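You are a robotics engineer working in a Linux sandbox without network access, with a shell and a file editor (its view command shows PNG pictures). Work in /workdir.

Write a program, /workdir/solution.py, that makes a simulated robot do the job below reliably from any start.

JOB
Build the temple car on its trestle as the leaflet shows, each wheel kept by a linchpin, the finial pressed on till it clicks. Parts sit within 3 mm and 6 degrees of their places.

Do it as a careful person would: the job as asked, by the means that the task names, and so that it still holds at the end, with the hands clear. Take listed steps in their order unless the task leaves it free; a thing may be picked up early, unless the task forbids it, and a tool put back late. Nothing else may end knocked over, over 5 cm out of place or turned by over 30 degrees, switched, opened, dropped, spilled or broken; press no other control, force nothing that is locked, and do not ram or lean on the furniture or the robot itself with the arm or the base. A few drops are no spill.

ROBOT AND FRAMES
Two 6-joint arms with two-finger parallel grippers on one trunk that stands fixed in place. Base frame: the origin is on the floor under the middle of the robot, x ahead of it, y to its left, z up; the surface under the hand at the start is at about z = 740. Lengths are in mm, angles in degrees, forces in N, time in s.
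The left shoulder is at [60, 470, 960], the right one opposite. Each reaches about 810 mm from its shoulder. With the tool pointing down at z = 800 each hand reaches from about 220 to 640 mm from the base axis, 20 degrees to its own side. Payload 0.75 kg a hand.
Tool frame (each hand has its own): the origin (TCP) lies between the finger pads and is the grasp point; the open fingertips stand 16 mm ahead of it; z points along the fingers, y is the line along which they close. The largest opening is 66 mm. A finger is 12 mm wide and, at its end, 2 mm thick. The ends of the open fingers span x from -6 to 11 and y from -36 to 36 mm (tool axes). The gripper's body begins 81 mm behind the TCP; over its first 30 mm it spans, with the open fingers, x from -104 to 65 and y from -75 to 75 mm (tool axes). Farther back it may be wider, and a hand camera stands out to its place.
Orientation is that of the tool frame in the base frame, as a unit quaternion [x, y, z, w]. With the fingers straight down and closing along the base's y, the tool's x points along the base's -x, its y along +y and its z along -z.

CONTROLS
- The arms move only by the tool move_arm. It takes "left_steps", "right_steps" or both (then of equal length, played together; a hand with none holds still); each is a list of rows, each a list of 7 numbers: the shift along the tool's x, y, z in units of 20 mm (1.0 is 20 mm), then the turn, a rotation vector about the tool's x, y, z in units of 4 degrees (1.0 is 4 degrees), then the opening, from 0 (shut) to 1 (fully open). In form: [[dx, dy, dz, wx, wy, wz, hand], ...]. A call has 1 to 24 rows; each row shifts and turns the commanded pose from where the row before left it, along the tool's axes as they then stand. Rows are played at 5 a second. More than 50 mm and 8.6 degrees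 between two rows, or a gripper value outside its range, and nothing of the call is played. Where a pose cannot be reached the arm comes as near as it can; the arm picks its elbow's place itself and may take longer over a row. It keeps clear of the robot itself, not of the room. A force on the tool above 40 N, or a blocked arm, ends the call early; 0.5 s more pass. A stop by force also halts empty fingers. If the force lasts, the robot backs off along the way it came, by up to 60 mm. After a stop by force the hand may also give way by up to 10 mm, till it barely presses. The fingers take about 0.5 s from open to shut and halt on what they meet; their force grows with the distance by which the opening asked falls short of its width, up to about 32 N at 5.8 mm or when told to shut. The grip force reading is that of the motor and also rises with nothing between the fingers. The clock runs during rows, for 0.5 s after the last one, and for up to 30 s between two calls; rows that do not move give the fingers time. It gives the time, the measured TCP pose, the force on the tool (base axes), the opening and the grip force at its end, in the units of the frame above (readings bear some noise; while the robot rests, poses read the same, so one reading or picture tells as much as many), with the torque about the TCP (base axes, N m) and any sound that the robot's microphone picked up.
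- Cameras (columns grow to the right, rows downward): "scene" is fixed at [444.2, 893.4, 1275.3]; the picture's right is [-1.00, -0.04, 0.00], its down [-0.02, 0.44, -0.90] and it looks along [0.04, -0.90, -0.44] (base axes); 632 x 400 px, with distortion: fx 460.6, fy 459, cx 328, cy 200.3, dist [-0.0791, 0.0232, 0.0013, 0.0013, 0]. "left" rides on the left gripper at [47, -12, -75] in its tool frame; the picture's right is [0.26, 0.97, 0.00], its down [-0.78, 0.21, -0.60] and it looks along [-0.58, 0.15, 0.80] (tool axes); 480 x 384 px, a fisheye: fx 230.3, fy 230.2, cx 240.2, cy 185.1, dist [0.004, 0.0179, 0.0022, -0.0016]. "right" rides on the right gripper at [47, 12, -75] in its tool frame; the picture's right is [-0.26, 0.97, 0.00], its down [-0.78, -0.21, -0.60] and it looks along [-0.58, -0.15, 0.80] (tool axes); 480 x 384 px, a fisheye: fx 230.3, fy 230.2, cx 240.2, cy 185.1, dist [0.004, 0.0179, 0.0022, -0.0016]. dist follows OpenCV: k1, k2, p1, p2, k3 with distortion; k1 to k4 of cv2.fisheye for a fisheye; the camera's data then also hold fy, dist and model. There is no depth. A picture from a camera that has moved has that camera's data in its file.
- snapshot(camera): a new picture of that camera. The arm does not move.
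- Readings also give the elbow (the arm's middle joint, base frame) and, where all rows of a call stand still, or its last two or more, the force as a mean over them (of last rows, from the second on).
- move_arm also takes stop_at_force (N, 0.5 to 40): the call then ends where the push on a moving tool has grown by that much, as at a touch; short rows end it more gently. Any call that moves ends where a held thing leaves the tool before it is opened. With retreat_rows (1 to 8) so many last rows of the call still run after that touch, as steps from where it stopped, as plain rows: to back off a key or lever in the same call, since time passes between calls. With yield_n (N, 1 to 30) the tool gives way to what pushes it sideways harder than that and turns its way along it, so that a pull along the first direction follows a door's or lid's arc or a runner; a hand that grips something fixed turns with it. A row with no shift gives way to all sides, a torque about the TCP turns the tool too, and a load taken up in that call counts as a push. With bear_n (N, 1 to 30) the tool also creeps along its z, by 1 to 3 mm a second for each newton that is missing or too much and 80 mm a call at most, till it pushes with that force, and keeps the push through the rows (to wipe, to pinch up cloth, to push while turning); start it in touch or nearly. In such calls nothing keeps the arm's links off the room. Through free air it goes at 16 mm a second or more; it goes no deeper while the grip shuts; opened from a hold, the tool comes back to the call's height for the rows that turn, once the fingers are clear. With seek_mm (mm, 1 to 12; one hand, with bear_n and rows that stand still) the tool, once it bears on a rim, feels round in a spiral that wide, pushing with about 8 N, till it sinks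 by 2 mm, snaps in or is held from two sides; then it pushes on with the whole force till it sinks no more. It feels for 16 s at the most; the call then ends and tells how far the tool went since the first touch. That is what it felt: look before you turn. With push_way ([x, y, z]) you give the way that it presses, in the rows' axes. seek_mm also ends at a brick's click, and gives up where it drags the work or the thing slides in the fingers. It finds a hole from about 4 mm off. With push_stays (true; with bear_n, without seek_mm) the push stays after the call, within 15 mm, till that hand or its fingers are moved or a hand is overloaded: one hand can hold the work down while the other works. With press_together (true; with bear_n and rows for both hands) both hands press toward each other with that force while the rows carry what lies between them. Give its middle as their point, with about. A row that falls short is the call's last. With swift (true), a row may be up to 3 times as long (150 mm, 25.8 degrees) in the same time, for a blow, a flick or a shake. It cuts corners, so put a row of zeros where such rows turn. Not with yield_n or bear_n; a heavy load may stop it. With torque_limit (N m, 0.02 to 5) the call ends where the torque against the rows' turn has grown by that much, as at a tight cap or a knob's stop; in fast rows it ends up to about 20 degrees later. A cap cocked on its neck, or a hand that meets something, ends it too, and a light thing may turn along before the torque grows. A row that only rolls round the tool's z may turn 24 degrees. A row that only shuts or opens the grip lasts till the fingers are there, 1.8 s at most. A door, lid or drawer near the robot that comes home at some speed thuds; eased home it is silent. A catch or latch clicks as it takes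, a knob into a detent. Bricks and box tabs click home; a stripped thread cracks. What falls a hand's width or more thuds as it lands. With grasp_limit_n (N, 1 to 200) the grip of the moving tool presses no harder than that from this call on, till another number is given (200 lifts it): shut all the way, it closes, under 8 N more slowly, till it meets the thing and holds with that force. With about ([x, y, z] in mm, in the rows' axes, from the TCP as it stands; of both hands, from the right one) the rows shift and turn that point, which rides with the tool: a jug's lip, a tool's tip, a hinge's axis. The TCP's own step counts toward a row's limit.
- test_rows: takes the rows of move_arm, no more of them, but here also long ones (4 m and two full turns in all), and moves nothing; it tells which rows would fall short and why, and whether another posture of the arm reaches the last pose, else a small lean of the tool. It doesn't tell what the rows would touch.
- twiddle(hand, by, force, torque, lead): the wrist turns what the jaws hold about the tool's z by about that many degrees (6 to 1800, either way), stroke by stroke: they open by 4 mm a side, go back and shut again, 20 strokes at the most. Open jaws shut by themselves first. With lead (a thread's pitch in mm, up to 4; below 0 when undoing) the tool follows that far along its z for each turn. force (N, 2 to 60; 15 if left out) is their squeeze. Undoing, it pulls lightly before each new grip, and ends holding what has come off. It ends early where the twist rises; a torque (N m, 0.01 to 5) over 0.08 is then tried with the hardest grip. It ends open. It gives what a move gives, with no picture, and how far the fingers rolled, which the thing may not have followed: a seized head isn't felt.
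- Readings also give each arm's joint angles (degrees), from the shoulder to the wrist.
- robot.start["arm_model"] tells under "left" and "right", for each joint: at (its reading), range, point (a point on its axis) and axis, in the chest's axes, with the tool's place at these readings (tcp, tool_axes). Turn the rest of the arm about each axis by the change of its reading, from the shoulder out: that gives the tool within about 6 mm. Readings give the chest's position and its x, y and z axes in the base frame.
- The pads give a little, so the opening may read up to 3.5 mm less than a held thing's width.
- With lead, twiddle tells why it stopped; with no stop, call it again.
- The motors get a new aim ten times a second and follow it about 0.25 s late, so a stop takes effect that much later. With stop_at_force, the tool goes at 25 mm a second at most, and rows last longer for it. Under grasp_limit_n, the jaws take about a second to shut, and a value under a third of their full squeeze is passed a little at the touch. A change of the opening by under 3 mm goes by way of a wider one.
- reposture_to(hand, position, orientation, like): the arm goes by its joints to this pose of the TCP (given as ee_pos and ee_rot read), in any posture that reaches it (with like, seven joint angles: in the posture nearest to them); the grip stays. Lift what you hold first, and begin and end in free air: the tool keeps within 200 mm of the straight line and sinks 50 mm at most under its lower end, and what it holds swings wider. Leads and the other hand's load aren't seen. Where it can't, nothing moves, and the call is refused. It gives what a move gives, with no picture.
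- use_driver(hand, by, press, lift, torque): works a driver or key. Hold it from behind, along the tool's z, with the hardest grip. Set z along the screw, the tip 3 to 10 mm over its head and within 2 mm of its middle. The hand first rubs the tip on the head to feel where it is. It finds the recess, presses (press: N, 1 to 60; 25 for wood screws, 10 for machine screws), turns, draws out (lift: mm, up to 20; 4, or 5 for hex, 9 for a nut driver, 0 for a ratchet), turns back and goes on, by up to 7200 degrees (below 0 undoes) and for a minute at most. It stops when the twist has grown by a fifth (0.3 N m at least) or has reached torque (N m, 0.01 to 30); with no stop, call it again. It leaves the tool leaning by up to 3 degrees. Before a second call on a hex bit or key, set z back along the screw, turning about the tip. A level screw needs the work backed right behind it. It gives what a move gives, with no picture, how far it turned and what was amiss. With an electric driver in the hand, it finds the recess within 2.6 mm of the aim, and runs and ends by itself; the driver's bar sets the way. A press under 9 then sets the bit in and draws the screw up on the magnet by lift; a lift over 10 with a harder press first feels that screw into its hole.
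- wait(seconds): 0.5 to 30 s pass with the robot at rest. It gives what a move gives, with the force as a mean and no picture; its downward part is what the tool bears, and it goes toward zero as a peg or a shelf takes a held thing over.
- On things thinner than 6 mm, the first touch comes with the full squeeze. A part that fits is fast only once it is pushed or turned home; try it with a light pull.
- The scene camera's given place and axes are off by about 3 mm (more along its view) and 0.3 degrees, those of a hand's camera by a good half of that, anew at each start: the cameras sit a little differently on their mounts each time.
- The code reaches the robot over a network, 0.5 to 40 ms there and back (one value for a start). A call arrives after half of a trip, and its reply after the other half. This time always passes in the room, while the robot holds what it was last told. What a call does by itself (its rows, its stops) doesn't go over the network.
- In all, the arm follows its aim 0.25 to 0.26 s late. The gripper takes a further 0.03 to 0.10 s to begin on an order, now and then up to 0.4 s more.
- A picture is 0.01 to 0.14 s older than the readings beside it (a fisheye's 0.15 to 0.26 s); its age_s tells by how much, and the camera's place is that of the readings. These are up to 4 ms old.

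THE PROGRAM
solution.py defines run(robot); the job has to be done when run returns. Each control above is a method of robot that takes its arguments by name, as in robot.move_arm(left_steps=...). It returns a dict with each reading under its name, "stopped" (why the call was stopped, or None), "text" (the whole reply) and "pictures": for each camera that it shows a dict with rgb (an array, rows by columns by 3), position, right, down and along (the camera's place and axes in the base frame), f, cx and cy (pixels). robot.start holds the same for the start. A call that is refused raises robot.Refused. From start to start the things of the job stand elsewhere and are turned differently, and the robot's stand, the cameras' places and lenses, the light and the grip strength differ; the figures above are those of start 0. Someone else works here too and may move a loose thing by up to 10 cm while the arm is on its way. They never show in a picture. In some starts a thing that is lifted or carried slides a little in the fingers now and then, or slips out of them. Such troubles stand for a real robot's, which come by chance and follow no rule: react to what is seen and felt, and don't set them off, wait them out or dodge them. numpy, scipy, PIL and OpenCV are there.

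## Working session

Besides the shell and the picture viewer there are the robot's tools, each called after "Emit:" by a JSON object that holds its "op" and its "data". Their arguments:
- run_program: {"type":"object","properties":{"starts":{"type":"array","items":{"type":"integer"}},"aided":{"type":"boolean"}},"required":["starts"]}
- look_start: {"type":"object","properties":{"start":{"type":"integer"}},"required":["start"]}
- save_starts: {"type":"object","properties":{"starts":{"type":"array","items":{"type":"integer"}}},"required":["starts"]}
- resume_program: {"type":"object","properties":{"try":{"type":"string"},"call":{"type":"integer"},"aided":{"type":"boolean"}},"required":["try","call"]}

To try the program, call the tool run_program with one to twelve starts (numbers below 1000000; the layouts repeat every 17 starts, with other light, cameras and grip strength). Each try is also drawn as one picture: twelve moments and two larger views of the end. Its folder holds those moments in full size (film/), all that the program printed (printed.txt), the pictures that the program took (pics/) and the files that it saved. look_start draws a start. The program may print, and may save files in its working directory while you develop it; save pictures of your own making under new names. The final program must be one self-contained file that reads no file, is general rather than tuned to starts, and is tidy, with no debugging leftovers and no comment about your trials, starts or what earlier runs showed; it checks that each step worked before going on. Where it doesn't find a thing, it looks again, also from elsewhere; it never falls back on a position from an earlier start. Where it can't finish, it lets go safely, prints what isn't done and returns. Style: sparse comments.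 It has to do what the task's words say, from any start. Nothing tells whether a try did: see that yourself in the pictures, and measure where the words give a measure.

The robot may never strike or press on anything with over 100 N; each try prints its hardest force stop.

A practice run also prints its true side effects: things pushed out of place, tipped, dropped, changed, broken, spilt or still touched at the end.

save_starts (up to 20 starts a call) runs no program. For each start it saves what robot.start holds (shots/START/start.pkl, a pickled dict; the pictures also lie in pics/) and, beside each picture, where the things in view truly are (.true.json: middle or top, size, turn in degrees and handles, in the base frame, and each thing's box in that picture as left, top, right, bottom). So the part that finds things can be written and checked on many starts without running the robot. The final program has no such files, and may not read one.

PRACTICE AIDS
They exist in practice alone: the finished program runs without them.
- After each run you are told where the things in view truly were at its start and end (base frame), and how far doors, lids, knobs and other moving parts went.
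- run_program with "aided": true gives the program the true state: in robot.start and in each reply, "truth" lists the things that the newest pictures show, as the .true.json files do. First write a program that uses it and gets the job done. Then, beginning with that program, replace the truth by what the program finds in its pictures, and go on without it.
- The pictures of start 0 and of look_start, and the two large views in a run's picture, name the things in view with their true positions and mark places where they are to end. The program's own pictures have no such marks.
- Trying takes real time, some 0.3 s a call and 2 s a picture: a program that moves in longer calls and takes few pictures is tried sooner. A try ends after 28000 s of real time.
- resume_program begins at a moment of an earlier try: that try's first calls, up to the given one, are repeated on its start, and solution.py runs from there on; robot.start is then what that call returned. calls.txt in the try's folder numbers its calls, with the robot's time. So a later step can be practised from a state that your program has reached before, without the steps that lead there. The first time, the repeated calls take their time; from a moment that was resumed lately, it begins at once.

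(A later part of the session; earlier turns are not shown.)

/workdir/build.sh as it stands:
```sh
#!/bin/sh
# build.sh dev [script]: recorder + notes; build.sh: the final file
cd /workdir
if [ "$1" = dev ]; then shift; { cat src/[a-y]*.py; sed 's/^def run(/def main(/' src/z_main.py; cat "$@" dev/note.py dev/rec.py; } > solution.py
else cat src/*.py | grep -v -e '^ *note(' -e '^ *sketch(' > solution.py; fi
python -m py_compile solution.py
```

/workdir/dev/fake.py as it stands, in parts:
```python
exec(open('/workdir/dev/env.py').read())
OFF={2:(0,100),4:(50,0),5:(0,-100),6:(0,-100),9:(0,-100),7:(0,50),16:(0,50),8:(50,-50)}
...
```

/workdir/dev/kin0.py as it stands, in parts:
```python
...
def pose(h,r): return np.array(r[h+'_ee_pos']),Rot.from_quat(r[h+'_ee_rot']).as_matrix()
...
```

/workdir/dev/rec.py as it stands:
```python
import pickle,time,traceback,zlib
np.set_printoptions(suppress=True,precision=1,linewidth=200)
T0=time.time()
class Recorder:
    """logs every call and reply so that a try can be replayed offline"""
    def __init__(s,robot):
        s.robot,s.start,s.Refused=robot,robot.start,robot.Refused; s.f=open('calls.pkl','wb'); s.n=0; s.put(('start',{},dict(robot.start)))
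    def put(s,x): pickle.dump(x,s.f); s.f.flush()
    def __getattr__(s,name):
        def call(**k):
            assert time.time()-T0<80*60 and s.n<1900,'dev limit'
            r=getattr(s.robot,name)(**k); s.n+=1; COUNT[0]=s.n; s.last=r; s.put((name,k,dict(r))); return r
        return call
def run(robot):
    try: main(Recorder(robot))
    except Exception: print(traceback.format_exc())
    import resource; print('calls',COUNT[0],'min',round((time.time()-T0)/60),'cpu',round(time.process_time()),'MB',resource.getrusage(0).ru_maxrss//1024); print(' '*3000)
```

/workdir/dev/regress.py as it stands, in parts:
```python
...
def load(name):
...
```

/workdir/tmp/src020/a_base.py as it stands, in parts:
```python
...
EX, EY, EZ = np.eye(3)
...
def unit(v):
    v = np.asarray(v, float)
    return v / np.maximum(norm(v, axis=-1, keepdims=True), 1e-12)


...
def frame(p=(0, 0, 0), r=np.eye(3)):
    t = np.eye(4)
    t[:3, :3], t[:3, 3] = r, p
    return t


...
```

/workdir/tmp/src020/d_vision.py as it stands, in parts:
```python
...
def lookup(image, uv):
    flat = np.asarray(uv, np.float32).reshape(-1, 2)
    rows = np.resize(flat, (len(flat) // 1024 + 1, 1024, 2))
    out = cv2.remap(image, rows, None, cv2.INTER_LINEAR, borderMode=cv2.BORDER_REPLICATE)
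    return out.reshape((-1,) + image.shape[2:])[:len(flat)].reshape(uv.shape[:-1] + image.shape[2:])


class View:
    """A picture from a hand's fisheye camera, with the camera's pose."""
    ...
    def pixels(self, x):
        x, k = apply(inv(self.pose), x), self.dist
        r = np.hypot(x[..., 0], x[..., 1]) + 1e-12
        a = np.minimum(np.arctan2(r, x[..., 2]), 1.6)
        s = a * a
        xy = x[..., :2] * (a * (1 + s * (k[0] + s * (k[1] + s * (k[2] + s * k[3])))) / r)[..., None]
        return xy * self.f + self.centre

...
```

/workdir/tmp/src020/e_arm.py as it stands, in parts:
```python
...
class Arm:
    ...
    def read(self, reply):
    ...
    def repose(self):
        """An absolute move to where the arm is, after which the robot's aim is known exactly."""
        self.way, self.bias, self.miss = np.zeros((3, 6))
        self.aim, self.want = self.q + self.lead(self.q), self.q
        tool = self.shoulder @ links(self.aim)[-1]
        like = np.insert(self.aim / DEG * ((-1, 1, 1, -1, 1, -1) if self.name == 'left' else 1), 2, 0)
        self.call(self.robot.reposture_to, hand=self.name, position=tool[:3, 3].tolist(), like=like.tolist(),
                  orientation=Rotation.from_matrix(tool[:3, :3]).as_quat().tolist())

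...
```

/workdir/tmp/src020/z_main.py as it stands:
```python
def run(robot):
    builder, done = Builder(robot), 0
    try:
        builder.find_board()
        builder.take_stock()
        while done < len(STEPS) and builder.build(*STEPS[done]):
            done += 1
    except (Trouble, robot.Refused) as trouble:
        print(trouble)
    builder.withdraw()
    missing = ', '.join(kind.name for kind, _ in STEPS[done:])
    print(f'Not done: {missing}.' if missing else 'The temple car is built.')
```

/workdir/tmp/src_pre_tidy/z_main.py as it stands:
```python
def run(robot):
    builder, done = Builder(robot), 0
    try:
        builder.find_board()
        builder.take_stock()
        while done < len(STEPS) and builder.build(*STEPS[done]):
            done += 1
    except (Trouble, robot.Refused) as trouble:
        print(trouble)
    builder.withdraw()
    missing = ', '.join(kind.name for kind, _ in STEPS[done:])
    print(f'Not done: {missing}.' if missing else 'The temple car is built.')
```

Emit:
{"op": "run_program", "data": {"starts": [100,101,102,103,104,105,106,107,108,109,110,111]}}

```text
start 100: the program ran to its end; ended at 1149 s after 998 calls; force stops 0; side effects: none; picture: runs/020_start100/film.png
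truly, at the start (base frame, mm): red wheel middle [345.0, 77.0, 786.0], turned 131.0 degrees; black linchpin middle [479.0, 208.0, 779.0], turned -90.0 degrees; red wheel middle [319.0, 240.0, 786.0], turned 34.0 degrees; black linchpin middle [479.0, 253.0, 779.0], turned -90.0 degrees; red wheel middle [316.0, -115.0, 786.0], turned -161.0 degrees; black linchpin middle [479.0, -112.0, 779.0], turned -90.0 degrees; red wheel middle [324.0, -182.0, 786.0], turned 103.0 degrees; black linchpin middle [479.0, -157.0, 779.0], turned -90.0 degrees; green pillar middle [569.0, 203.0, 806.0], turned -90.0 degrees; green pillar middle [569.0, 258.0, 806.0], turned -90.0 degrees; green pillar middle [569.0, -107.0, 806.0], turned -90.0 degrees; green pillar middle [569.0, -162.0, 806.0], turned -90.0 degrees; lotus seat middle [382.0, 293.0, 782.0], turned -109.0 degrees; car roof middle [431.0, 402.0, 803.0], turned -98.0 degrees; orange dome middle [522.0, -348.0, 767.0], turned -52.0 degrees; blue dome middle [405.0, -338.0, 766.0], turned 21.0 degrees
truly, at the end (base frame, mm): red wheel middle [467.0, 109.0, 789.0], turned -90.0 degrees; black linchpin middle [467.0, 130.0, 795.0], turned 141.0 degrees; red wheel middle [562.0, 109.0, 789.0], turned 90.0 degrees; black linchpin middle [562.0, 129.0, 795.0], turned -67.0 degrees; red wheel middle [466.0, -14.0, 789.0], turned 90.0 degrees; black linchpin middle [467.0, -35.0, 795.0], turned 10.0 degrees; red wheel middle [563.0, -14.0, 789.0], turned 90.0 degrees; black linchpin middle [563.0, -34.0, 795.0], turned -106.0 degrees; green pillar middle [477.0, 86.0, 854.0], turned -107.0 degrees; green pillar middle [553.0, 86.0, 854.0], turned -91.0 degrees; green pillar middle [477.0, 10.0, 854.0], turned -81.0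 degrees; green pillar middle [553.0, 10.0, 854.0], turned -85.0 degrees; lotus seat middle [515.0, 47.0, 844.0], turned 163.0 degrees; car roof middle [515.0, 48.0, 933.0], turned 180.0 degrees; orange dome middle [515.0, 49.0, 921.0], turned -52.0 degrees; blue dome middle [514.0, 49.0, 938.0], turned -8.0 degrees
the wheel has slid in the fingers
the wheel has slid in the fingers
the linchpin has slid in the fingers
The temple car is built.

start 101: the program ran to its end; ended at 1166 s after 986 calls; force stops 0; side effects: none; picture: runs/020_start101/film.png
truly, at the start (base frame, mm): red wheel middle [393.0, 152.0, 786.0], turned 34.0 degrees; black linchpin middle [479.0, 258.0, 779.0], turned -90.0 degrees; red wheel middle [340.0, 303.0, 786.0], turned -171.0 degrees; black linchpin middle [479.0, 303.0, 779.0], turned -90.0 degrees; red wheel middle [424.0, -54.0, 786.0], turned 147.0 degrees; black linchpin middle [479.0, -62.0, 779.0], turned -90.0 degrees; red wheel middle [380.0, -218.0, 786.0], turned -5.0 degrees; black linchpin middle [479.0, -107.0, 779.0], turned -90.0 degrees; green pillar middle [569.0, 253.0, 806.0], turned -90.0 degrees; green pillar middle [569.0, 308.0, 806.0], turned -90.0 degrees; green pillar middle [569.0, -57.0, 806.0], turned -90.0 degrees; green pillar middle [569.0, -112.0, 806.0], turned -90.0 degrees; lotus seat middle [321.0, 182.0, 782.0], turned -64.0 degrees; car roof middle [544.0, 423.0, 812.0], turned -90.0 degrees; orange dome middle [361.0, 41.0, 767.0], turned 180.0 degrees; blue dome middle [318.0, -200.0, 766.0], turned 152.0 degrees
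truly, at the end (base frame, mm): red wheel middle [466.0, 161.0, 789.0], turned -90.0 degrees; black linchpin middle [467.0, 180.0, 795.0], turned -61.0 degrees; red wheel middle [563.0, 160.0, 789.0], turned -90.0 degrees; black linchpin middle [563.0, 180.0, 795.0], turned -76.0 degrees; red wheel middle [466.0, 36.0, 789.0], turned -90.0 degrees; black linchpin middle [467.0, 17.0, 795.0], turned -82.0 degrees; red wheel middle [562.0, 37.0, 789.0], turned 90.0 degrees; black linchpin middle [563.0, 17.0, 795.0], turned -135.0 degrees; green pillar middle [477.0, 136.0, 854.0], turned -112.0 degrees; green pillar middle [553.0, 136.0, 854.0], turned -78.0 degrees; green pillar middle [477.0, 60.0, 854.0], turned -69.0 degrees; green pillar middle [553.0, 60.0, 854.0], turned -102.0 degrees; lotus seat middle [515.0, 98.0, 844.0], turned -8.0 degrees; car roof middle [515.0, 99.0, 933.0], turned -180.0 degrees; orange dome middle [515.0, 98.0, 921.0], turned -83.0 degrees; blue dome middle [516.0, 99.0, 938.0], turned -110.0 degrees
the linchpin has slid in the fingers
the blue dome is not where it was seen
The temple car is built.

start 102: the program ran to its end; ended at 1102 s after 938 calls; force stops 0; side effects: none; picture: runs/020_start102/film.png
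truly, at the start (base frame, mm): red wheel middle [379.0, 114.0, 786.0], turned 145.0 degrees; black linchpin middle [479.0, 208.0, 779.0], turned -90.0 degrees; red wheel middle [389.0, 263.0, 786.0], turned -90.0 degrees; black linchpin middle [479.0, 253.0, 779.0], turned -90.0 degrees; red wheel middle [342.0, 9.0, 786.0], turned 158.0 degrees; black linchpin middle [479.0, -112.0, 779.0], turned -90.0 degrees; red wheel middle [294.0, -151.0, 768.0], turned 167.0 degrees; black linchpin middle [479.0, -157.0, 779.0], turned -90.0 degrees; green pillar middle [569.0, 203.0, 806.0], turned -90.0 degrees; green pillar middle [569.0, 258.0, 806.0], turned -90.0 degrees; green pillar middle [569.0, -107.0, 806.0], turned -90.0 degrees; green pillar middle [569.0, -162.0, 806.0], turned -90.0 degrees; lotus seat middle [427.0, 190.0, 782.0], turned 53.0 degrees; car roof middle [384.0, 381.0, 803.0], turned -75.0 degrees; orange dome middle [302.0, -247.0, 761.0], turned 121.0 degrees; blue dome middle [518.0, -296.0, 766.0], turned -27.0 degrees
truly, at the end (base frame, mm): red wheel middle [467.0, 110.0, 789.0], turned 90.0 degrees; black linchpin middle [467.0, 131.0, 795.0], turned 137.0 degrees; red wheel middle [562.0, 110.0, 789.0], turned 90.0 degrees; black linchpin middle [562.0, 131.0, 795.0], turned -69.0 degrees; red wheel middle [466.0, -15.0, 789.0], turned 90.0 degrees; black linchpin middle [466.0, -33.0, 795.0], turned 12.0 degrees; red wheel middle [562.0, -13.0, 789.0], turned 90.0 degrees; black linchpin middle [563.0, -33.0, 795.0], turned -108.0 degrees; green pillar middle [477.0, 86.0, 854.0], turned -105.0 degrees; green pillar middle [553.0, 87.0, 854.0], turned -92.0 degrees; green pillar middle [476.0, 10.0, 854.0], turned -70.0 degrees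; green pillar middle [553.0, 10.0, 854.0], turned -90.0 degrees; lotus seat middle [514.0, 48.0, 844.0], turned 23.0 degrees; car roof middle [515.0, 49.0, 933.0], turned 0.0 degrees; orange dome middle [515.0, 49.0, 921.0], turned -8.0 degrees; blue dome middle [515.0, 49.0, 938.0], turned -27.0 degrees
The temple car is built.

start 103: the program ran to its end; ended at 1181 s after 1031 calls; force stops 0; side effects: none; picture: runs/020_start103/film.png
truly, at the start (base frame, mm): red wheel middle [392.0, 126.0, 786.0], turned -83.0 degrees; black linchpin middle [479.0, 208.0, 779.0], turned -90.0 degrees; red wheel middle [404.0, 294.0, 786.0], turned -104.0 degrees; black linchpin middle [479.0, 253.0, 779.0], turned -90.0 degrees; red wheel middle [436.0, -108.0, 786.0], turned 171.0 degrees; black linchpin middle [479.0, -112.0, 779.0], turned -90.0 degrees; red wheel middle [331.0, -131.0, 786.0], turned -157.0 degrees; black linchpin middle [479.0, -157.0, 779.0], turned -90.0 degrees; green pillar middle [569.0, 203.0, 806.0], turned -90.0 degrees; green pillar middle [569.0, 258.0, 806.0], turned -90.0 degrees; green pillar middle [569.0, -107.0, 806.0], turned -90.0 degrees; green pillar middle [569.0, -162.0, 806.0], turned -90.0 degrees; lotus seat middle [659.0, 252.0, 757.0], turned -88.0 degrees; car roof middle [442.0, 402.0, 803.0], turned 104.0 degrees; orange dome middle [664.0, -241.0, 749.0], turned 97.0 degrees; blue dome middle [566.0, -326.0, 766.0], turned 146.0 degrees
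truly, at the end (base frame, mm): red wheel middle [467.0, 109.0, 789.0], turned -90.0 degrees; black linchpin middle [467.0, 130.0, 795.0], turned -71.0 degrees; red wheel middle [563.0, 109.0, 789.0], turned 90.0 degrees; black linchpin middle [562.0, 129.0, 795.0], turned -69.0 degrees; red wheel middle [562.0, -14.0, 789.0], turned -90.0 degrees; black linchpin middle [466.0, -35.0, 795.0], turned 12.0 degrees; red wheel middle [466.0, -13.0, 789.0], turned 90.0 degrees; black linchpin middle [562.0, -34.0, 795.0], turned -109.0 degrees; green pillar middle [476.0, 86.0, 854.0], turned -106.0 degrees; green pillar middle [553.0, 86.0, 854.0], turned -92.0 degrees; green pillar middle [476.0, 10.0, 854.0], turned -78.0 degrees; green pillar middle [553.0, 10.0, 854.0], turned -108.0 degrees; lotus seat middle [515.0, 48.0, 844.0], turned -155.0 degrees; car roof middle [515.0, 48.0, 934.0], turned -180.0 degrees; orange dome middle [515.0, 48.0, 921.0], turned 148.0 degrees; blue dome middle [515.0, 48.0, 938.0], turned 156.0 degrees
The temple car is built.

start 104: the program ran to its end; ended at 1314 s after 1074 calls; force stops 0; side effects: none; picture: runs/020_start104/film.png
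truly, at the start (base frame, mm): red wheel middle [321.0, 248.0, 786.0], turned -173.0 degrees; black linchpin middle [479.0, 308.0, 779.0], turned -90.0 degrees; red wheel middle [361.0, 407.0, 786.0], turned 7.0 degrees; black linchpin middle [479.0, 353.0, 779.0], turned -90.0 degrees; red wheel middle [349.0, 42.0, 786.0], turned -18.0 degrees; black linchpin middle [479.0, -12.0, 779.0], turned -90.0 degrees; red wheel middle [357.0, -59.0, 787.0], turned 154.0 degrees; black linchpin middle [479.0, -57.0, 779.0], turned -90.0 degrees; green pillar middle [569.0, 303.0, 806.0], turned -90.0 degrees; green pillar middle [569.0, 358.0, 806.0], turned -90.0 degrees; green pillar middle [569.0, -7.0, 806.0], turned -90.0 degrees; green pillar middle [569.0, -62.0, 806.0], turned -90.0 degrees; lotus seat middle [356.0, 320.0, 782.0], turned 75.0 degrees; car roof middle [544.0, 473.0, 812.0], turned -90.0 degrees; orange dome middle [596.0, -246.0, 767.0], turned 144.0 degrees; blue dome middle [417.0, 31.0, 766.0], turned 60.0 degrees
truly, at the end (base frame, mm): red wheel middle [466.0, 212.0, 789.0], turned -90.0 degrees; black linchpin middle [466.0, 230.0, 795.0], turned 104.0 degrees; red wheel middle [562.0, 210.0, 789.0], turned 90.0 degrees; black linchpin middle [562.0, 230.0, 795.0], turned 102.0 degrees; red wheel middle [466.0, 86.0, 789.0], turned -90.0 degrees; black linchpin middle [467.0, 66.0, 795.0], turned -91.0 degrees; red wheel middle [562.0, 87.0, 789.0], turned 90.0 degrees; black linchpin middle [563.0, 67.0, 795.0], turned -138.0 degrees; green pillar middle [476.0, 187.0, 854.0], turned -110.0 degrees; green pillar middle [553.0, 186.0, 854.0], turned -98.0 degrees; green pillar middle [553.0, 110.0, 854.0], turned -27.0 degrees;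 green pillar middle [476.0, 110.0, 854.0], turned -56.0 degrees; lotus seat middle [514.0, 149.0, 844.0], turned 17.0 degrees; car roof middle [515.0, 148.0, 933.0], turned -90.0 degrees; orange dome middle [515.0, 148.0, 921.0], turned 172.0 degrees; blue dome middle [515.0, 148.0, 938.0], turned 51.0 degrees
the right arm stopped: stopped in row 3 (right hand): the held thing left the tool; the commanded pose is now the measured one
the wheel has left the fingers
the orange dome is not where it was seen
the fingers do not get to the orange dome
The temple car is built.

start 105: the program ran to its end; ended at 1234 s after 1053 calls; force stops 0; side effects: none; picture: runs/020_start105/film.png
truly, at the start (base frame, mm): red wheel middle [329.0, 194.0, 786.0], turned -116.0 degrees; black linchpin middle [479.0, 208.0, 779.0], turned -90.0 degrees; red wheel middle [349.0, 320.0, 786.0], turned -42.0 degrees; black linchpin middle [479.0, 253.0, 779.0], turned -90.0 degrees; red wheel middle [389.0, -76.0, 786.0], turned -110.0 degrees; black linchpin middle [479.0, -112.0, 779.0], turned -90.0 degrees; red wheel middle [321.0, -167.0, 786.0], turned 76.0 degrees; black linchpin middle [479.0, -157.0, 779.0], turned -90.0 degrees; green pillar middle [569.0, 203.0, 806.0], turned -90.0 degrees; green pillar middle [569.0, 258.0, 806.0], turned -90.0 degrees; green pillar middle [569.0, -107.0, 806.0], turned -90.0 degrees; green pillar middle [569.0, -162.0, 806.0], turned -90.0 degrees; lotus seat middle [360.0, 127.0, 782.0], turned -99.0 degrees; car roof middle [544.0, 373.0, 812.0], turned -90.0 degrees; orange dome middle [625.0, -216.0, 767.0], turned 9.0 degrees; blue dome middle [374.0, -2.0, 766.0], turned -37.0 degrees
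truly, at the end (base frame, mm): red wheel middle [466.0, 110.0, 789.0], turned -90.0 degrees; black linchpin middle [467.0, 130.0, 795.0], turned 135.0 degrees; red wheel middle [562.0, 109.0, 789.0], turned 90.0 degrees; black linchpin middle [563.0, 130.0, 795.0], turned -74.0 degrees; red wheel middle [467.0, -15.0, 789.0], turned -90.0 degrees; black linchpin middle [467.0, -34.0, 795.0], turned 16.0 degrees; red wheel middle [563.0, -14.0, 789.0], turned -90.0 degrees; black linchpin middle [563.0, -34.0, 795.0], turned -105.0 degrees; green pillar middle [477.0, 86.0, 854.0], turned -104.0 degrees; green pillar middle [553.0, 86.0, 854.0], turned -76.0 degrees; green pillar middle [477.0, 10.0, 854.0], turned -77.0 degrees; green pillar middle [553.0, 9.0, 854.0], turned -123.0 degrees; lotus seat middle [515.0, 48.0, 844.0], turned -86.0 degrees; car roof middle [515.0, 48.0, 933.0], turned -90.0 degrees; orange dome middle [515.0, 48.0, 921.0], turned 21.0 degrees; blue dome middle [515.0, 48.0, 938.0], turned -33.0 degrees
the wheel has slid in the fingers
the wheel has slid in the fingers
the lotus seat is not where it was seen
the wheel has slid in the fingers
The temple car is built.

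start 106: the program ran to its end; ended at 1171 s after 985 calls; force stops 0; side effects: none; picture: runs/020_start106/film.png
truly, at the start (base frame, mm): red wheel middle [406.0, 127.0, 786.0], turned 38.0 degrees; black linchpin middle [529.0, 208.0, 779.0], turned -90.0 degrees; red wheel middle [439.0, 263.0, 786.0], turned -90.0 degrees; black linchpin middle [529.0, 253.0, 779.0], turned -90.0 degrees; red wheel middle [380.0, -109.0, 786.0], turned 50.0 degrees; black linchpin middle [529.0, -112.0, 779.0], turned -90.0 degrees; red wheel middle [397.0, -188.0, 786.0], turned -2.0 degrees; black linchpin middle [529.0, -157.0, 779.0], turned -90.0 degrees; green pillar middle [619.0, 203.0, 806.0], turned -90.0 degrees; green pillar middle [619.0, 258.0, 806.0], turned -90.0 degrees; green pillar middle [619.0, -107.0, 806.0], turned -90.0 degrees; green pillar middle [619.0, -162.0, 806.0], turned -90.0 degrees; lotus seat middle [343.0, 285.0, 764.0], turned -157.0 degrees; car roof middle [463.0, 358.0, 803.0], turned -80.0 degrees; orange dome middle [369.0, -265.0, 767.0], turned 178.0 degrees; blue dome middle [472.0, -51.0, 766.0], turned -61.0 degrees
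truly, at the end (base frame, mm): red wheel middle [516.0, 111.0, 789.0], turned -90.0 degrees; black linchpin middle [517.0, 130.0, 795.0], turned -90.0 degrees; red wheel middle [612.0, 110.0, 789.0], turned 90.0 degrees; black linchpin middle [612.0, 130.0, 795.0], turned -73.0 degrees; red wheel middle [517.0, -13.0, 789.0], turned 90.0 degrees; black linchpin middle [517.0, -33.0, 795.0], turned -90.0 degrees; red wheel middle [613.0, -13.0, 789.0], turned 90.0 degrees; black linchpin middle [613.0, -33.0, 795.0], turned -132.0 degrees; green pillar middle [527.0, 86.0, 854.0], turned -101.0 degrees; green pillar middle [603.0, 87.0, 854.0], turned -86.0 degrees; green pillar middle [527.0, 10.0, 854.0], turned -73.0 degrees; green pillar middle [603.0, 10.0, 854.0], turned -109.0 degrees; lotus seat middle [565.0, 48.0, 844.0], turned 170.0 degrees; car roof middle [564.0, 49.0, 933.0], turned -180.0 degrees; orange dome middle [565.0, 49.0, 921.0], turned -107.0 degrees; blue dome middle [565.0, 49.0, 938.0], turned -33.0 degrees
The temple car is built.

start 107: the program ran to its end; ended at 1073 s after 934 calls; force stops 0; side effects: none; picture: runs/020_start107/film.png
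truly, at the start (base frame, mm): red wheel middle [408.0, 8.0, 786.0], turned -4.0 degrees; black linchpin middle [479.0, 108.0, 779.0], turned -90.0 degrees; red wheel middle [333.0, 134.0, 786.0], turned 86.0 degrees; black linchpin middle [479.0, 153.0, 779.0], turned -90.0 degrees; red wheel middle [319.0, -240.0, 786.0], turned 111.0 degrees; black linchpin middle [479.0, -212.0, 779.0], turned -90.0 degrees; red wheel middle [293.0, -312.0, 768.0], turned 21.0 degrees; black linchpin middle [479.0, -257.0, 779.0], turned -90.0 degrees; green pillar middle [569.0, 103.0, 806.0], turned -90.0 degrees; green pillar middle [569.0, 158.0, 806.0], turned -90.0 degrees; green pillar middle [569.0, -207.0, 806.0], turned -90.0 degrees; green pillar middle [569.0, -262.0, 806.0], turned -90.0 degrees; lotus seat middle [337.0, 258.0, 782.0], turned 140.0 degrees; car roof middle [544.0, 273.0, 812.0], turned -90.0 degrees; orange dome middle [529.0, -418.0, 767.0], turned -68.0 degrees; blue dome middle [296.0, -138.0, 758.0], turned 49.0 degrees
truly, at the end (base frame, mm): red wheel middle [466.0, 11.0, 789.0], turned -90.0 degrees; black linchpin middle [467.0, 29.0, 795.0], turned -90.0 degrees; red wheel middle [562.0, 9.0, 789.0], turned 90.0 degrees; black linchpin middle [563.0, 30.0, 795.0], turned -78.0 degrees; red wheel middle [562.0, -114.0, 789.0], turned -90.0 degrees; black linchpin middle [467.0, -135.0, 795.0], turned 43.0 degrees; red wheel middle [466.0, -114.0, 789.0], turned -90.0 degrees; black linchpin middle [563.0, -134.0, 795.0], turned -104.0 degrees; green pillar middle [477.0, -14.0, 854.0], turned -106.0 degrees; green pillar middle [553.0, -14.0, 854.0], turned -124.0 degrees; green pillar middle [477.0, -90.0, 854.0], turned -68.0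 degrees; green pillar middle [553.0, -90.0, 854.0], turned -84.0 degrees; lotus seat middle [514.0, -52.0, 844.0], turned -154.0 degrees; car roof middle [515.0, -51.0, 933.0], turned 180.0 degrees; orange dome middle [515.0, -51.0, 921.0], turned -60.0 degrees; blue dome middle [515.0, -51.0, 938.0], turned -21.0 degrees
the wheel has slid in the fingers
The temple car is built.

start 108: the program ran to its end; ended at 1115 s after 990 calls; force stops 0; side effects: none; picture: runs/020_start108/film.png
truly, at the start (base frame, mm): red wheel middle [348.0, -10.0, 786.0], turned 164.0 degrees; black linchpin middle [479.0, 108.0, 779.0], turned -90.0 degrees; red wheel middle [321.0, 150.0, 786.0], turned -146.0 degrees; black linchpin middle [479.0, 153.0, 779.0], turned -90.0 degrees; red wheel middle [429.0, -203.0, 786.0], turned -5.0 degrees; black linchpin middle [479.0, -212.0, 779.0], turned -90.0 degrees; red wheel middle [389.0, -267.0, 786.0], turned -90.0 degrees; black linchpin middle [479.0, -257.0, 779.0], turned -90.0 degrees; green pillar middle [569.0, 103.0, 806.0], turned -90.0 degrees; green pillar middle [569.0, 158.0, 806.0], turned -90.0 degrees; green pillar middle [569.0, -207.0, 806.0], turned -90.0 degrees; green pillar middle [569.0, -262.0, 806.0], turned -90.0 degrees; lotus seat middle [535.0, 369.0, 782.0], turned -178.0 degrees; car roof middle [544.0, 273.0, 812.0], turned -90.0 degrees; orange dome middle [627.0, -233.0, 767.0], turned -158.0 degrees; blue dome middle [516.0, -333.0, 766.0], turned 76.0 degrees
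truly, at the end (base frame, mm): red wheel middle [466.0, 9.0, 789.0], turned 90.0 degrees; black linchpin middle [467.0, 30.0, 795.0], turned -90.0 degrees; red wheel middle [563.0, 9.0, 789.0], turned 90.0 degrees; black linchpin middle [563.0, 30.0, 795.0], turned -77.0 degrees; red wheel middle [466.0, -114.0, 789.0], turned 89.0 degrees; black linchpin middle [467.0, -134.0, 795.0], turned -119.0 degrees; red wheel middle [562.0, -115.0, 789.0], turned 90.0 degrees; black linchpin middle [563.0, -134.0, 795.0], turned 61.0 degrees; green pillar middle [476.0, -14.0, 854.0], turned -108.0 degrees; green pillar middle [553.0, -14.0, 854.0], turned -122.0 degrees; green pillar middle [476.0, -90.0, 854.0], turned -71.0 degrees; green pillar middle [553.0, -90.0, 854.0], turned -112.0 degrees; lotus seat middle [515.0, -52.0, 844.0], turned -178.0 degrees; car roof middle [515.0, -52.0, 933.0], turned -180.0 degrees; orange dome middle [515.0, -52.0, 921.0], turned -140.0 degrees; blue dome middle [515.0, -52.0, 938.0], turned 25.0 degrees
the wheel has slid in the fingers
The temple car is built.

start 109: the program ran to its end; ended at 1256 s after 1076 calls; force stops 0; side effects: none; picture: runs/020_start109/film.png
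truly, at the start (base frame, mm): red wheel middle [350.0, 156.0, 786.0], turned -81.0 degrees; black linchpin middle [479.0, 258.0, 779.0], turned -90.0 degrees; red wheel middle [331.0, 299.0, 786.0], turned 111.0 degrees; black linchpin middle [479.0, 303.0, 779.0], turned -90.0 degrees; red wheel middle [321.0, 11.0, 786.0], turned 76.0 degrees; black linchpin middle [479.0, -62.0, 779.0], turned -90.0 degrees; red wheel middle [426.0, -89.0, 786.0], turned -28.0 degrees; black linchpin middle [479.0, -107.0, 779.0], turned -90.0 degrees; green pillar middle [569.0, 253.0, 806.0], turned -90.0 degrees; green pillar middle [569.0, 308.0, 806.0], turned -90.0 degrees; green pillar middle [569.0, -57.0, 806.0], turned -90.0 degrees; green pillar middle [569.0, -112.0, 806.0], turned -90.0 degrees; lotus seat middle [358.0, 108.0, 782.0], turned 91.0 degrees; car roof middle [544.0, 423.0, 812.0], turned -90.0 degrees; orange dome middle [517.0, 7.0, 767.0], turned 145.0 degrees; blue dome middle [305.0, -119.0, 761.0], turned 27.0 degrees
truly, at the end (base frame, mm): red wheel middle [466.0, 159.0, 789.0], turned -90.0 degrees; black linchpin middle [466.0, 180.0, 795.0], turned -61.0 degrees; red wheel middle [562.0, 160.0, 789.0], turned -90.0 degrees; black linchpin middle [562.0, 180.0, 795.0], turned -61.0 degrees; red wheel middle [467.0, 36.0, 789.0], turned 91.0 degrees; black linchpin middle [467.0, 16.0, 795.0], turned -90.0 degrees; red wheel middle [563.0, 37.0, 789.0], turned 90.0 degrees; black linchpin middle [563.0, 16.0, 795.0], turned -132.0 degrees; green pillar middle [476.0, 136.0, 854.0], turned -106.0 degrees; green pillar middle [553.0, 137.0, 854.0], turned -79.0 degrees; green pillar middle [477.0, 60.0, 854.0], turned -69.0 degrees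; green pillar middle [553.0, 60.0, 854.0], turned -106.0 degrees; lotus seat middle [514.0, 99.0, 844.0], turned 145.0 degrees; car roof middle [515.0, 98.0, 933.0], turned -179.0 degrees; orange dome middle [515.0, 98.0, 921.0], turned 174.0 degrees; blue dome middle [515.0, 98.0, 938.0], turned 76.0 degrees
the linchpin has slid in the fingers
the linchpin has slid in the fingers
the linchpin has slid in the fingers
the linchpin has slid in the fingers
the orange dome is not where it was seen
The temple car is built.

start 110: the program ran to its end; ended at 1053 s after 929 calls; force stops 0; side effects: none; picture: runs/020_start110/film.png
truly, at the start (base frame, mm): red wheel middle [377.0, 138.0, 786.0], turned 72.0 degrees; black linchpin middle [529.0, 158.0, 779.0], turned -90.0 degrees; red wheel middle [405.0, 316.0, 786.0], turned -60.0 degrees; black linchpin middle [529.0, 203.0, 779.0], turned -90.0 degrees; red wheel middle [435.0, -65.0, 786.0], turned 107.0 degrees; black linchpin middle [529.0, -162.0, 779.0], turned -90.0 degrees; red wheel middle [366.0, -219.0, 786.0], turned -29.0 degrees; black linchpin middle [529.0, -207.0, 779.0], turned -90.0 degrees; green pillar middle [619.0, 153.0, 806.0], turned -90.0 degrees; green pillar middle [619.0, 208.0, 806.0], turned -90.0 degrees; green pillar middle [619.0, -157.0, 806.0], turned -90.0 degrees; green pillar middle [619.0, -212.0, 806.0], turned -90.0 degrees; lotus seat middle [396.0, 52.0, 782.0], turned 130.0 degrees; car roof middle [594.0, 323.0, 812.0], turned -90.0 degrees; orange dome middle [569.0, -368.0, 767.0], turned -127.0 degrees; blue dome middle [666.0, -101.0, 766.0], turned 21.0 degrees
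truly, at the end (base frame, mm): red wheel middle [516.0, 61.0, 789.0], turned 90.0 degrees; black linchpin middle [517.0, 79.0, 795.0], turned 171.0 degrees; red wheel middle [612.0, 59.0, 789.0], turned -90.0 degrees; black linchpin middle [612.0, 79.0, 795.0], turned -167.0 degrees; red wheel middle [516.0, -64.0, 789.0], turned 90.0 degrees; black linchpin middle [517.0, -84.0, 795.0], turned 12.0 degrees; red wheel middle [612.0, -64.0, 789.0], turned 90.0 degrees; black linchpin middle [613.0, -84.0, 795.0], turned -131.0 degrees; green pillar middle [527.0, 36.0, 854.0], turned -101.0 degrees; green pillar middle [603.0, 36.0, 854.0], turned -123.0 degrees; green pillar middle [527.0, -40.0, 854.0], turned -76.0 degrees; green pillar middle [603.0, -40.0, 854.0], turned -106.0 degrees; lotus seat middle [565.0, -2.0, 844.0], turned 171.0 degrees; car roof middle [565.0, -2.0, 933.0], turned 180.0 degrees; orange dome middle [565.0, -2.0, 921.0], turned -116.0 degrees; blue dome middle [565.0, -2.0, 938.0], turned 25.0 degrees
The temple car is built.

start 111: the program ran to its end; ended at 1070 s after 931 calls; force stops 0; side effects: none; picture: runs/020_start111/film.png
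truly, at the start (base frame, mm): red wheel middle [375.0, 36.0, 786.0], turned 85.0 degrees; black linchpin middle [479.0, 108.0, 779.0], turned -90.0 degrees; red wheel middle [362.0, 184.0, 786.0], turned 104.0 degrees; black linchpin middle [479.0, 153.0, 779.0], turned -90.0 degrees; red wheel middle [358.0, -195.0, 786.0], turned -27.0 degrees; black linchpin middle [479.0, -212.0, 779.0], turned -90.0 degrees; red wheel middle [331.0, -308.0, 786.0], turned 35.0 degrees; black linchpin middle [479.0, -257.0, 779.0], turned -90.0 degrees; green pillar middle [569.0, 103.0, 806.0], turned -90.0 degrees; green pillar middle [569.0, 158.0, 806.0], turned -90.0 degrees; green pillar middle [569.0, -207.0, 806.0], turned -90.0 degrees; green pillar middle [569.0, -262.0, 806.0], turned -90.0 degrees; lotus seat middle [383.0, 298.0, 782.0], turned 136.0 degrees; car roof middle [544.0, 273.0, 812.0], turned -90.0 degrees; orange dome middle [466.0, -414.0, 767.0], turned 151.0 degrees; blue dome middle [296.0, -150.0, 757.0], turned -63.0 degrees
truly, at the end (base frame, mm): red wheel middle [467.0, 12.0, 789.0], turned 90.0 degrees; black linchpin middle [467.0, 30.0, 795.0], turned 166.0 degrees; red wheel middle [563.0, 10.0, 789.0], turned 90.0 degrees; black linchpin middle [563.0, 30.0, 795.0], turned -73.0 degrees; red wheel middle [467.0, -115.0, 789.0], turned -90.0 degrees; black linchpin middle [466.0, -134.0, 795.0], turned 44.0 degrees; red wheel middle [562.0, -115.0, 789.0], turned -90.0 degrees; black linchpin middle [563.0, -133.0, 795.0], turned -107.0 degrees; green pillar middle [476.0, -14.0, 854.0], turned -100.0 degrees; green pillar middle [553.0, -14.0, 854.0], turned -121.0 degrees; green pillar middle [477.0, -90.0, 854.0], turned -69.0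 degrees; green pillar middle [553.0, -90.0, 854.0], turned -92.0 degrees; lotus seat middle [515.0, -52.0, 844.0], turned -172.0 degrees; car roof middle [515.0, -51.0, 933.0], turned -90.0 degrees; orange dome middle [515.0, -51.0, 921.0], turned 158.0 degrees; blue dome middle [515.0, -51.0, 938.0], turned -141.0 degrees
The temple car is built.
```

View /workdir/runs/020_start104/film.png

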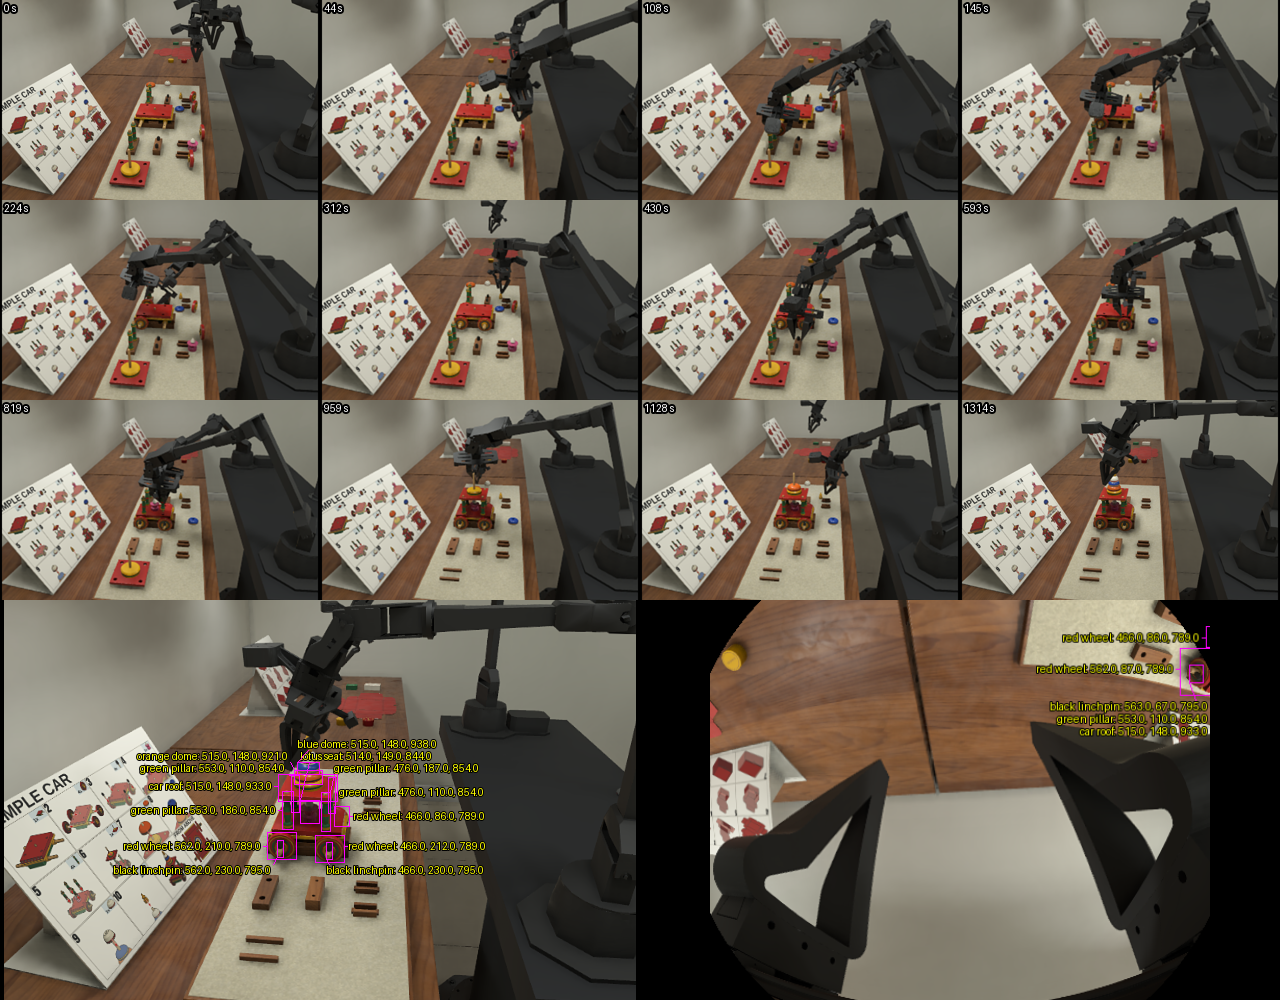

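```bash
cd /workdir; cp solution.py tmp/solution_020.py; ls runs/020_start104 runs/020_start104/film; ls runs/020_start104/pics | tail -6; ls runs/020_start104/pics | wc -l; tail -12 runs/020_start104/calls.txt | cut -c1-200; cat runs/020_start104/printed.txt | cut -c1-200
```

```text
runs/020_start104:
calls.txt
film
film.png
pics
printed.txt
solution.py

runs/020_start104/film:
00_0s.png
01_44s.png
02_108s.png
03_145s.png
04_224s.png
05_312s.png
06_430s.png
07_593s.png
08_819s.png
09_959s.png
10_1128s.png
11_1314s.png
974_left.json
974_left.png
993_left.json
993_left.png
994_right.json
994_right.png
256
1063 1297.9 s move_arm
1064 1298.8 s move_arm
1065 1299.5 s move_arm
1066 1300.3 s move_arm
1067 1301.4 s move_arm
1068 1302.5 s move_arm
1069 1303.5 s move_arm
1070 1303.5 s snapshot
1071 1303.6 s snapshot
1072 1307.2 s move_arm
1073 1312.5 s move_arm
1074 1314.2 s move_arm
the right arm stopped: stopped in row 3 (right hand): the held thing left the tool; the commanded pose is now the measured one
the wheel has left the fingers
the orange dome is not where it was seen
the fingers do not get to the orange dome
The temple car is built.
```

```bash
cd /workdir && cat > dev/ends.py <<'E'
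# ends.py RUN: the top of the car in the last two pictures of each try
import sys,glob,json,re,numpy as np,cv2
exec(open('/workdir/dev/env.py').read())
OFF={2:(0,100),4:(50,0),5:(0,-100),6:(0,-100),9:(0,-100),7:(0,50),16:(0,50),8:(50,-50)}
T=[]
for d in sorted(glob.glob(f'/workdir/runs/{sys.argv[1]}_start*')):
    s=int(d.split('start')[-1]); P=sorted(glob.glob(d+'/pics/*.png'),key=lambda p:int(p.split('/')[-1].split('_')[0]))[-1:]
    for p in P:
        j=json.load(open(p[:-4]+'.json')); j['rgb']=cv2.imread(p)[...,::-1]; j.setdefault('f',j.get('fx')); v=View(j)
        v.pose=frame(j['position'],np.c_[j['right'],j['down'],j['along']]); X=np.r_[np.add((514,48),OFF.get(s%17,(0,0))),950]
        z=X-v.pose[:3,3]; x=unit(np.cross(z,EZ)); y=unit(np.cross(z,x)); g=np.linspace(-1,1,260)*95
        t=lookup(np.ascontiguousarray(v.raw),v.pixels(X+g[None,25:-25,None]*x+g[:,None,None]*y)).copy(); cv2.putText(t,str(s),(2,14),0,.5,(0,255,255)); T.append(t)
T+=[0*T[0]]*(-len(T)%6)
cv2.imwrite('/workdir/tmp/ends.png',np.vstack([np.hstack(T[i:i+6]) for i in range(0,len(T),6)])[...,::-1])
E
python dev/ends.py 020
```

```text
(no output)
```

View /workdir/tmp/ends.png

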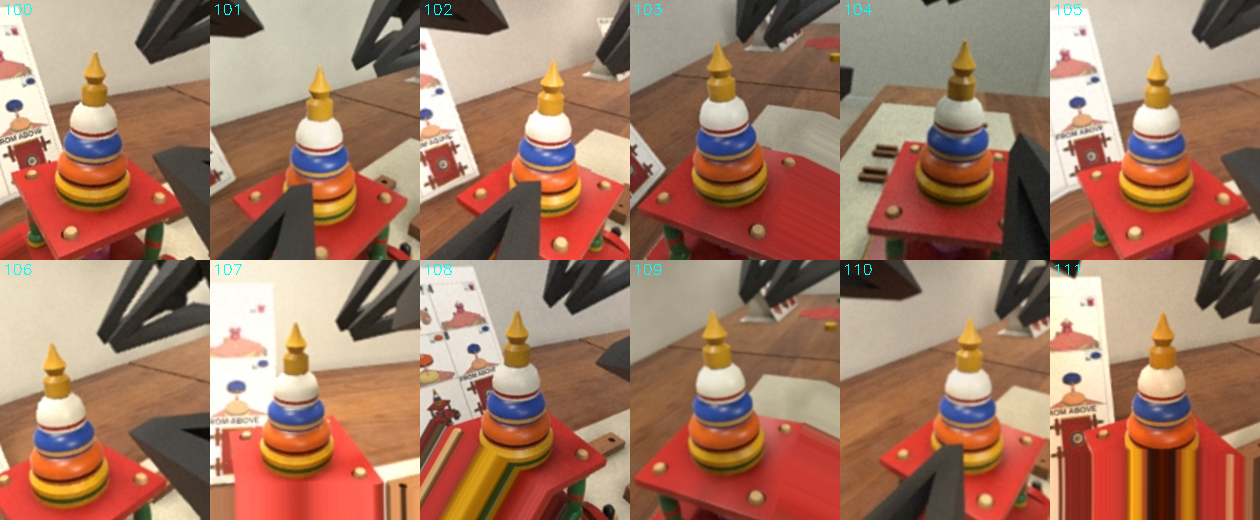

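```bash
cd /workdir && ./build.sh dev && cp -r src tmp/src021
```

```text
(no output)
```

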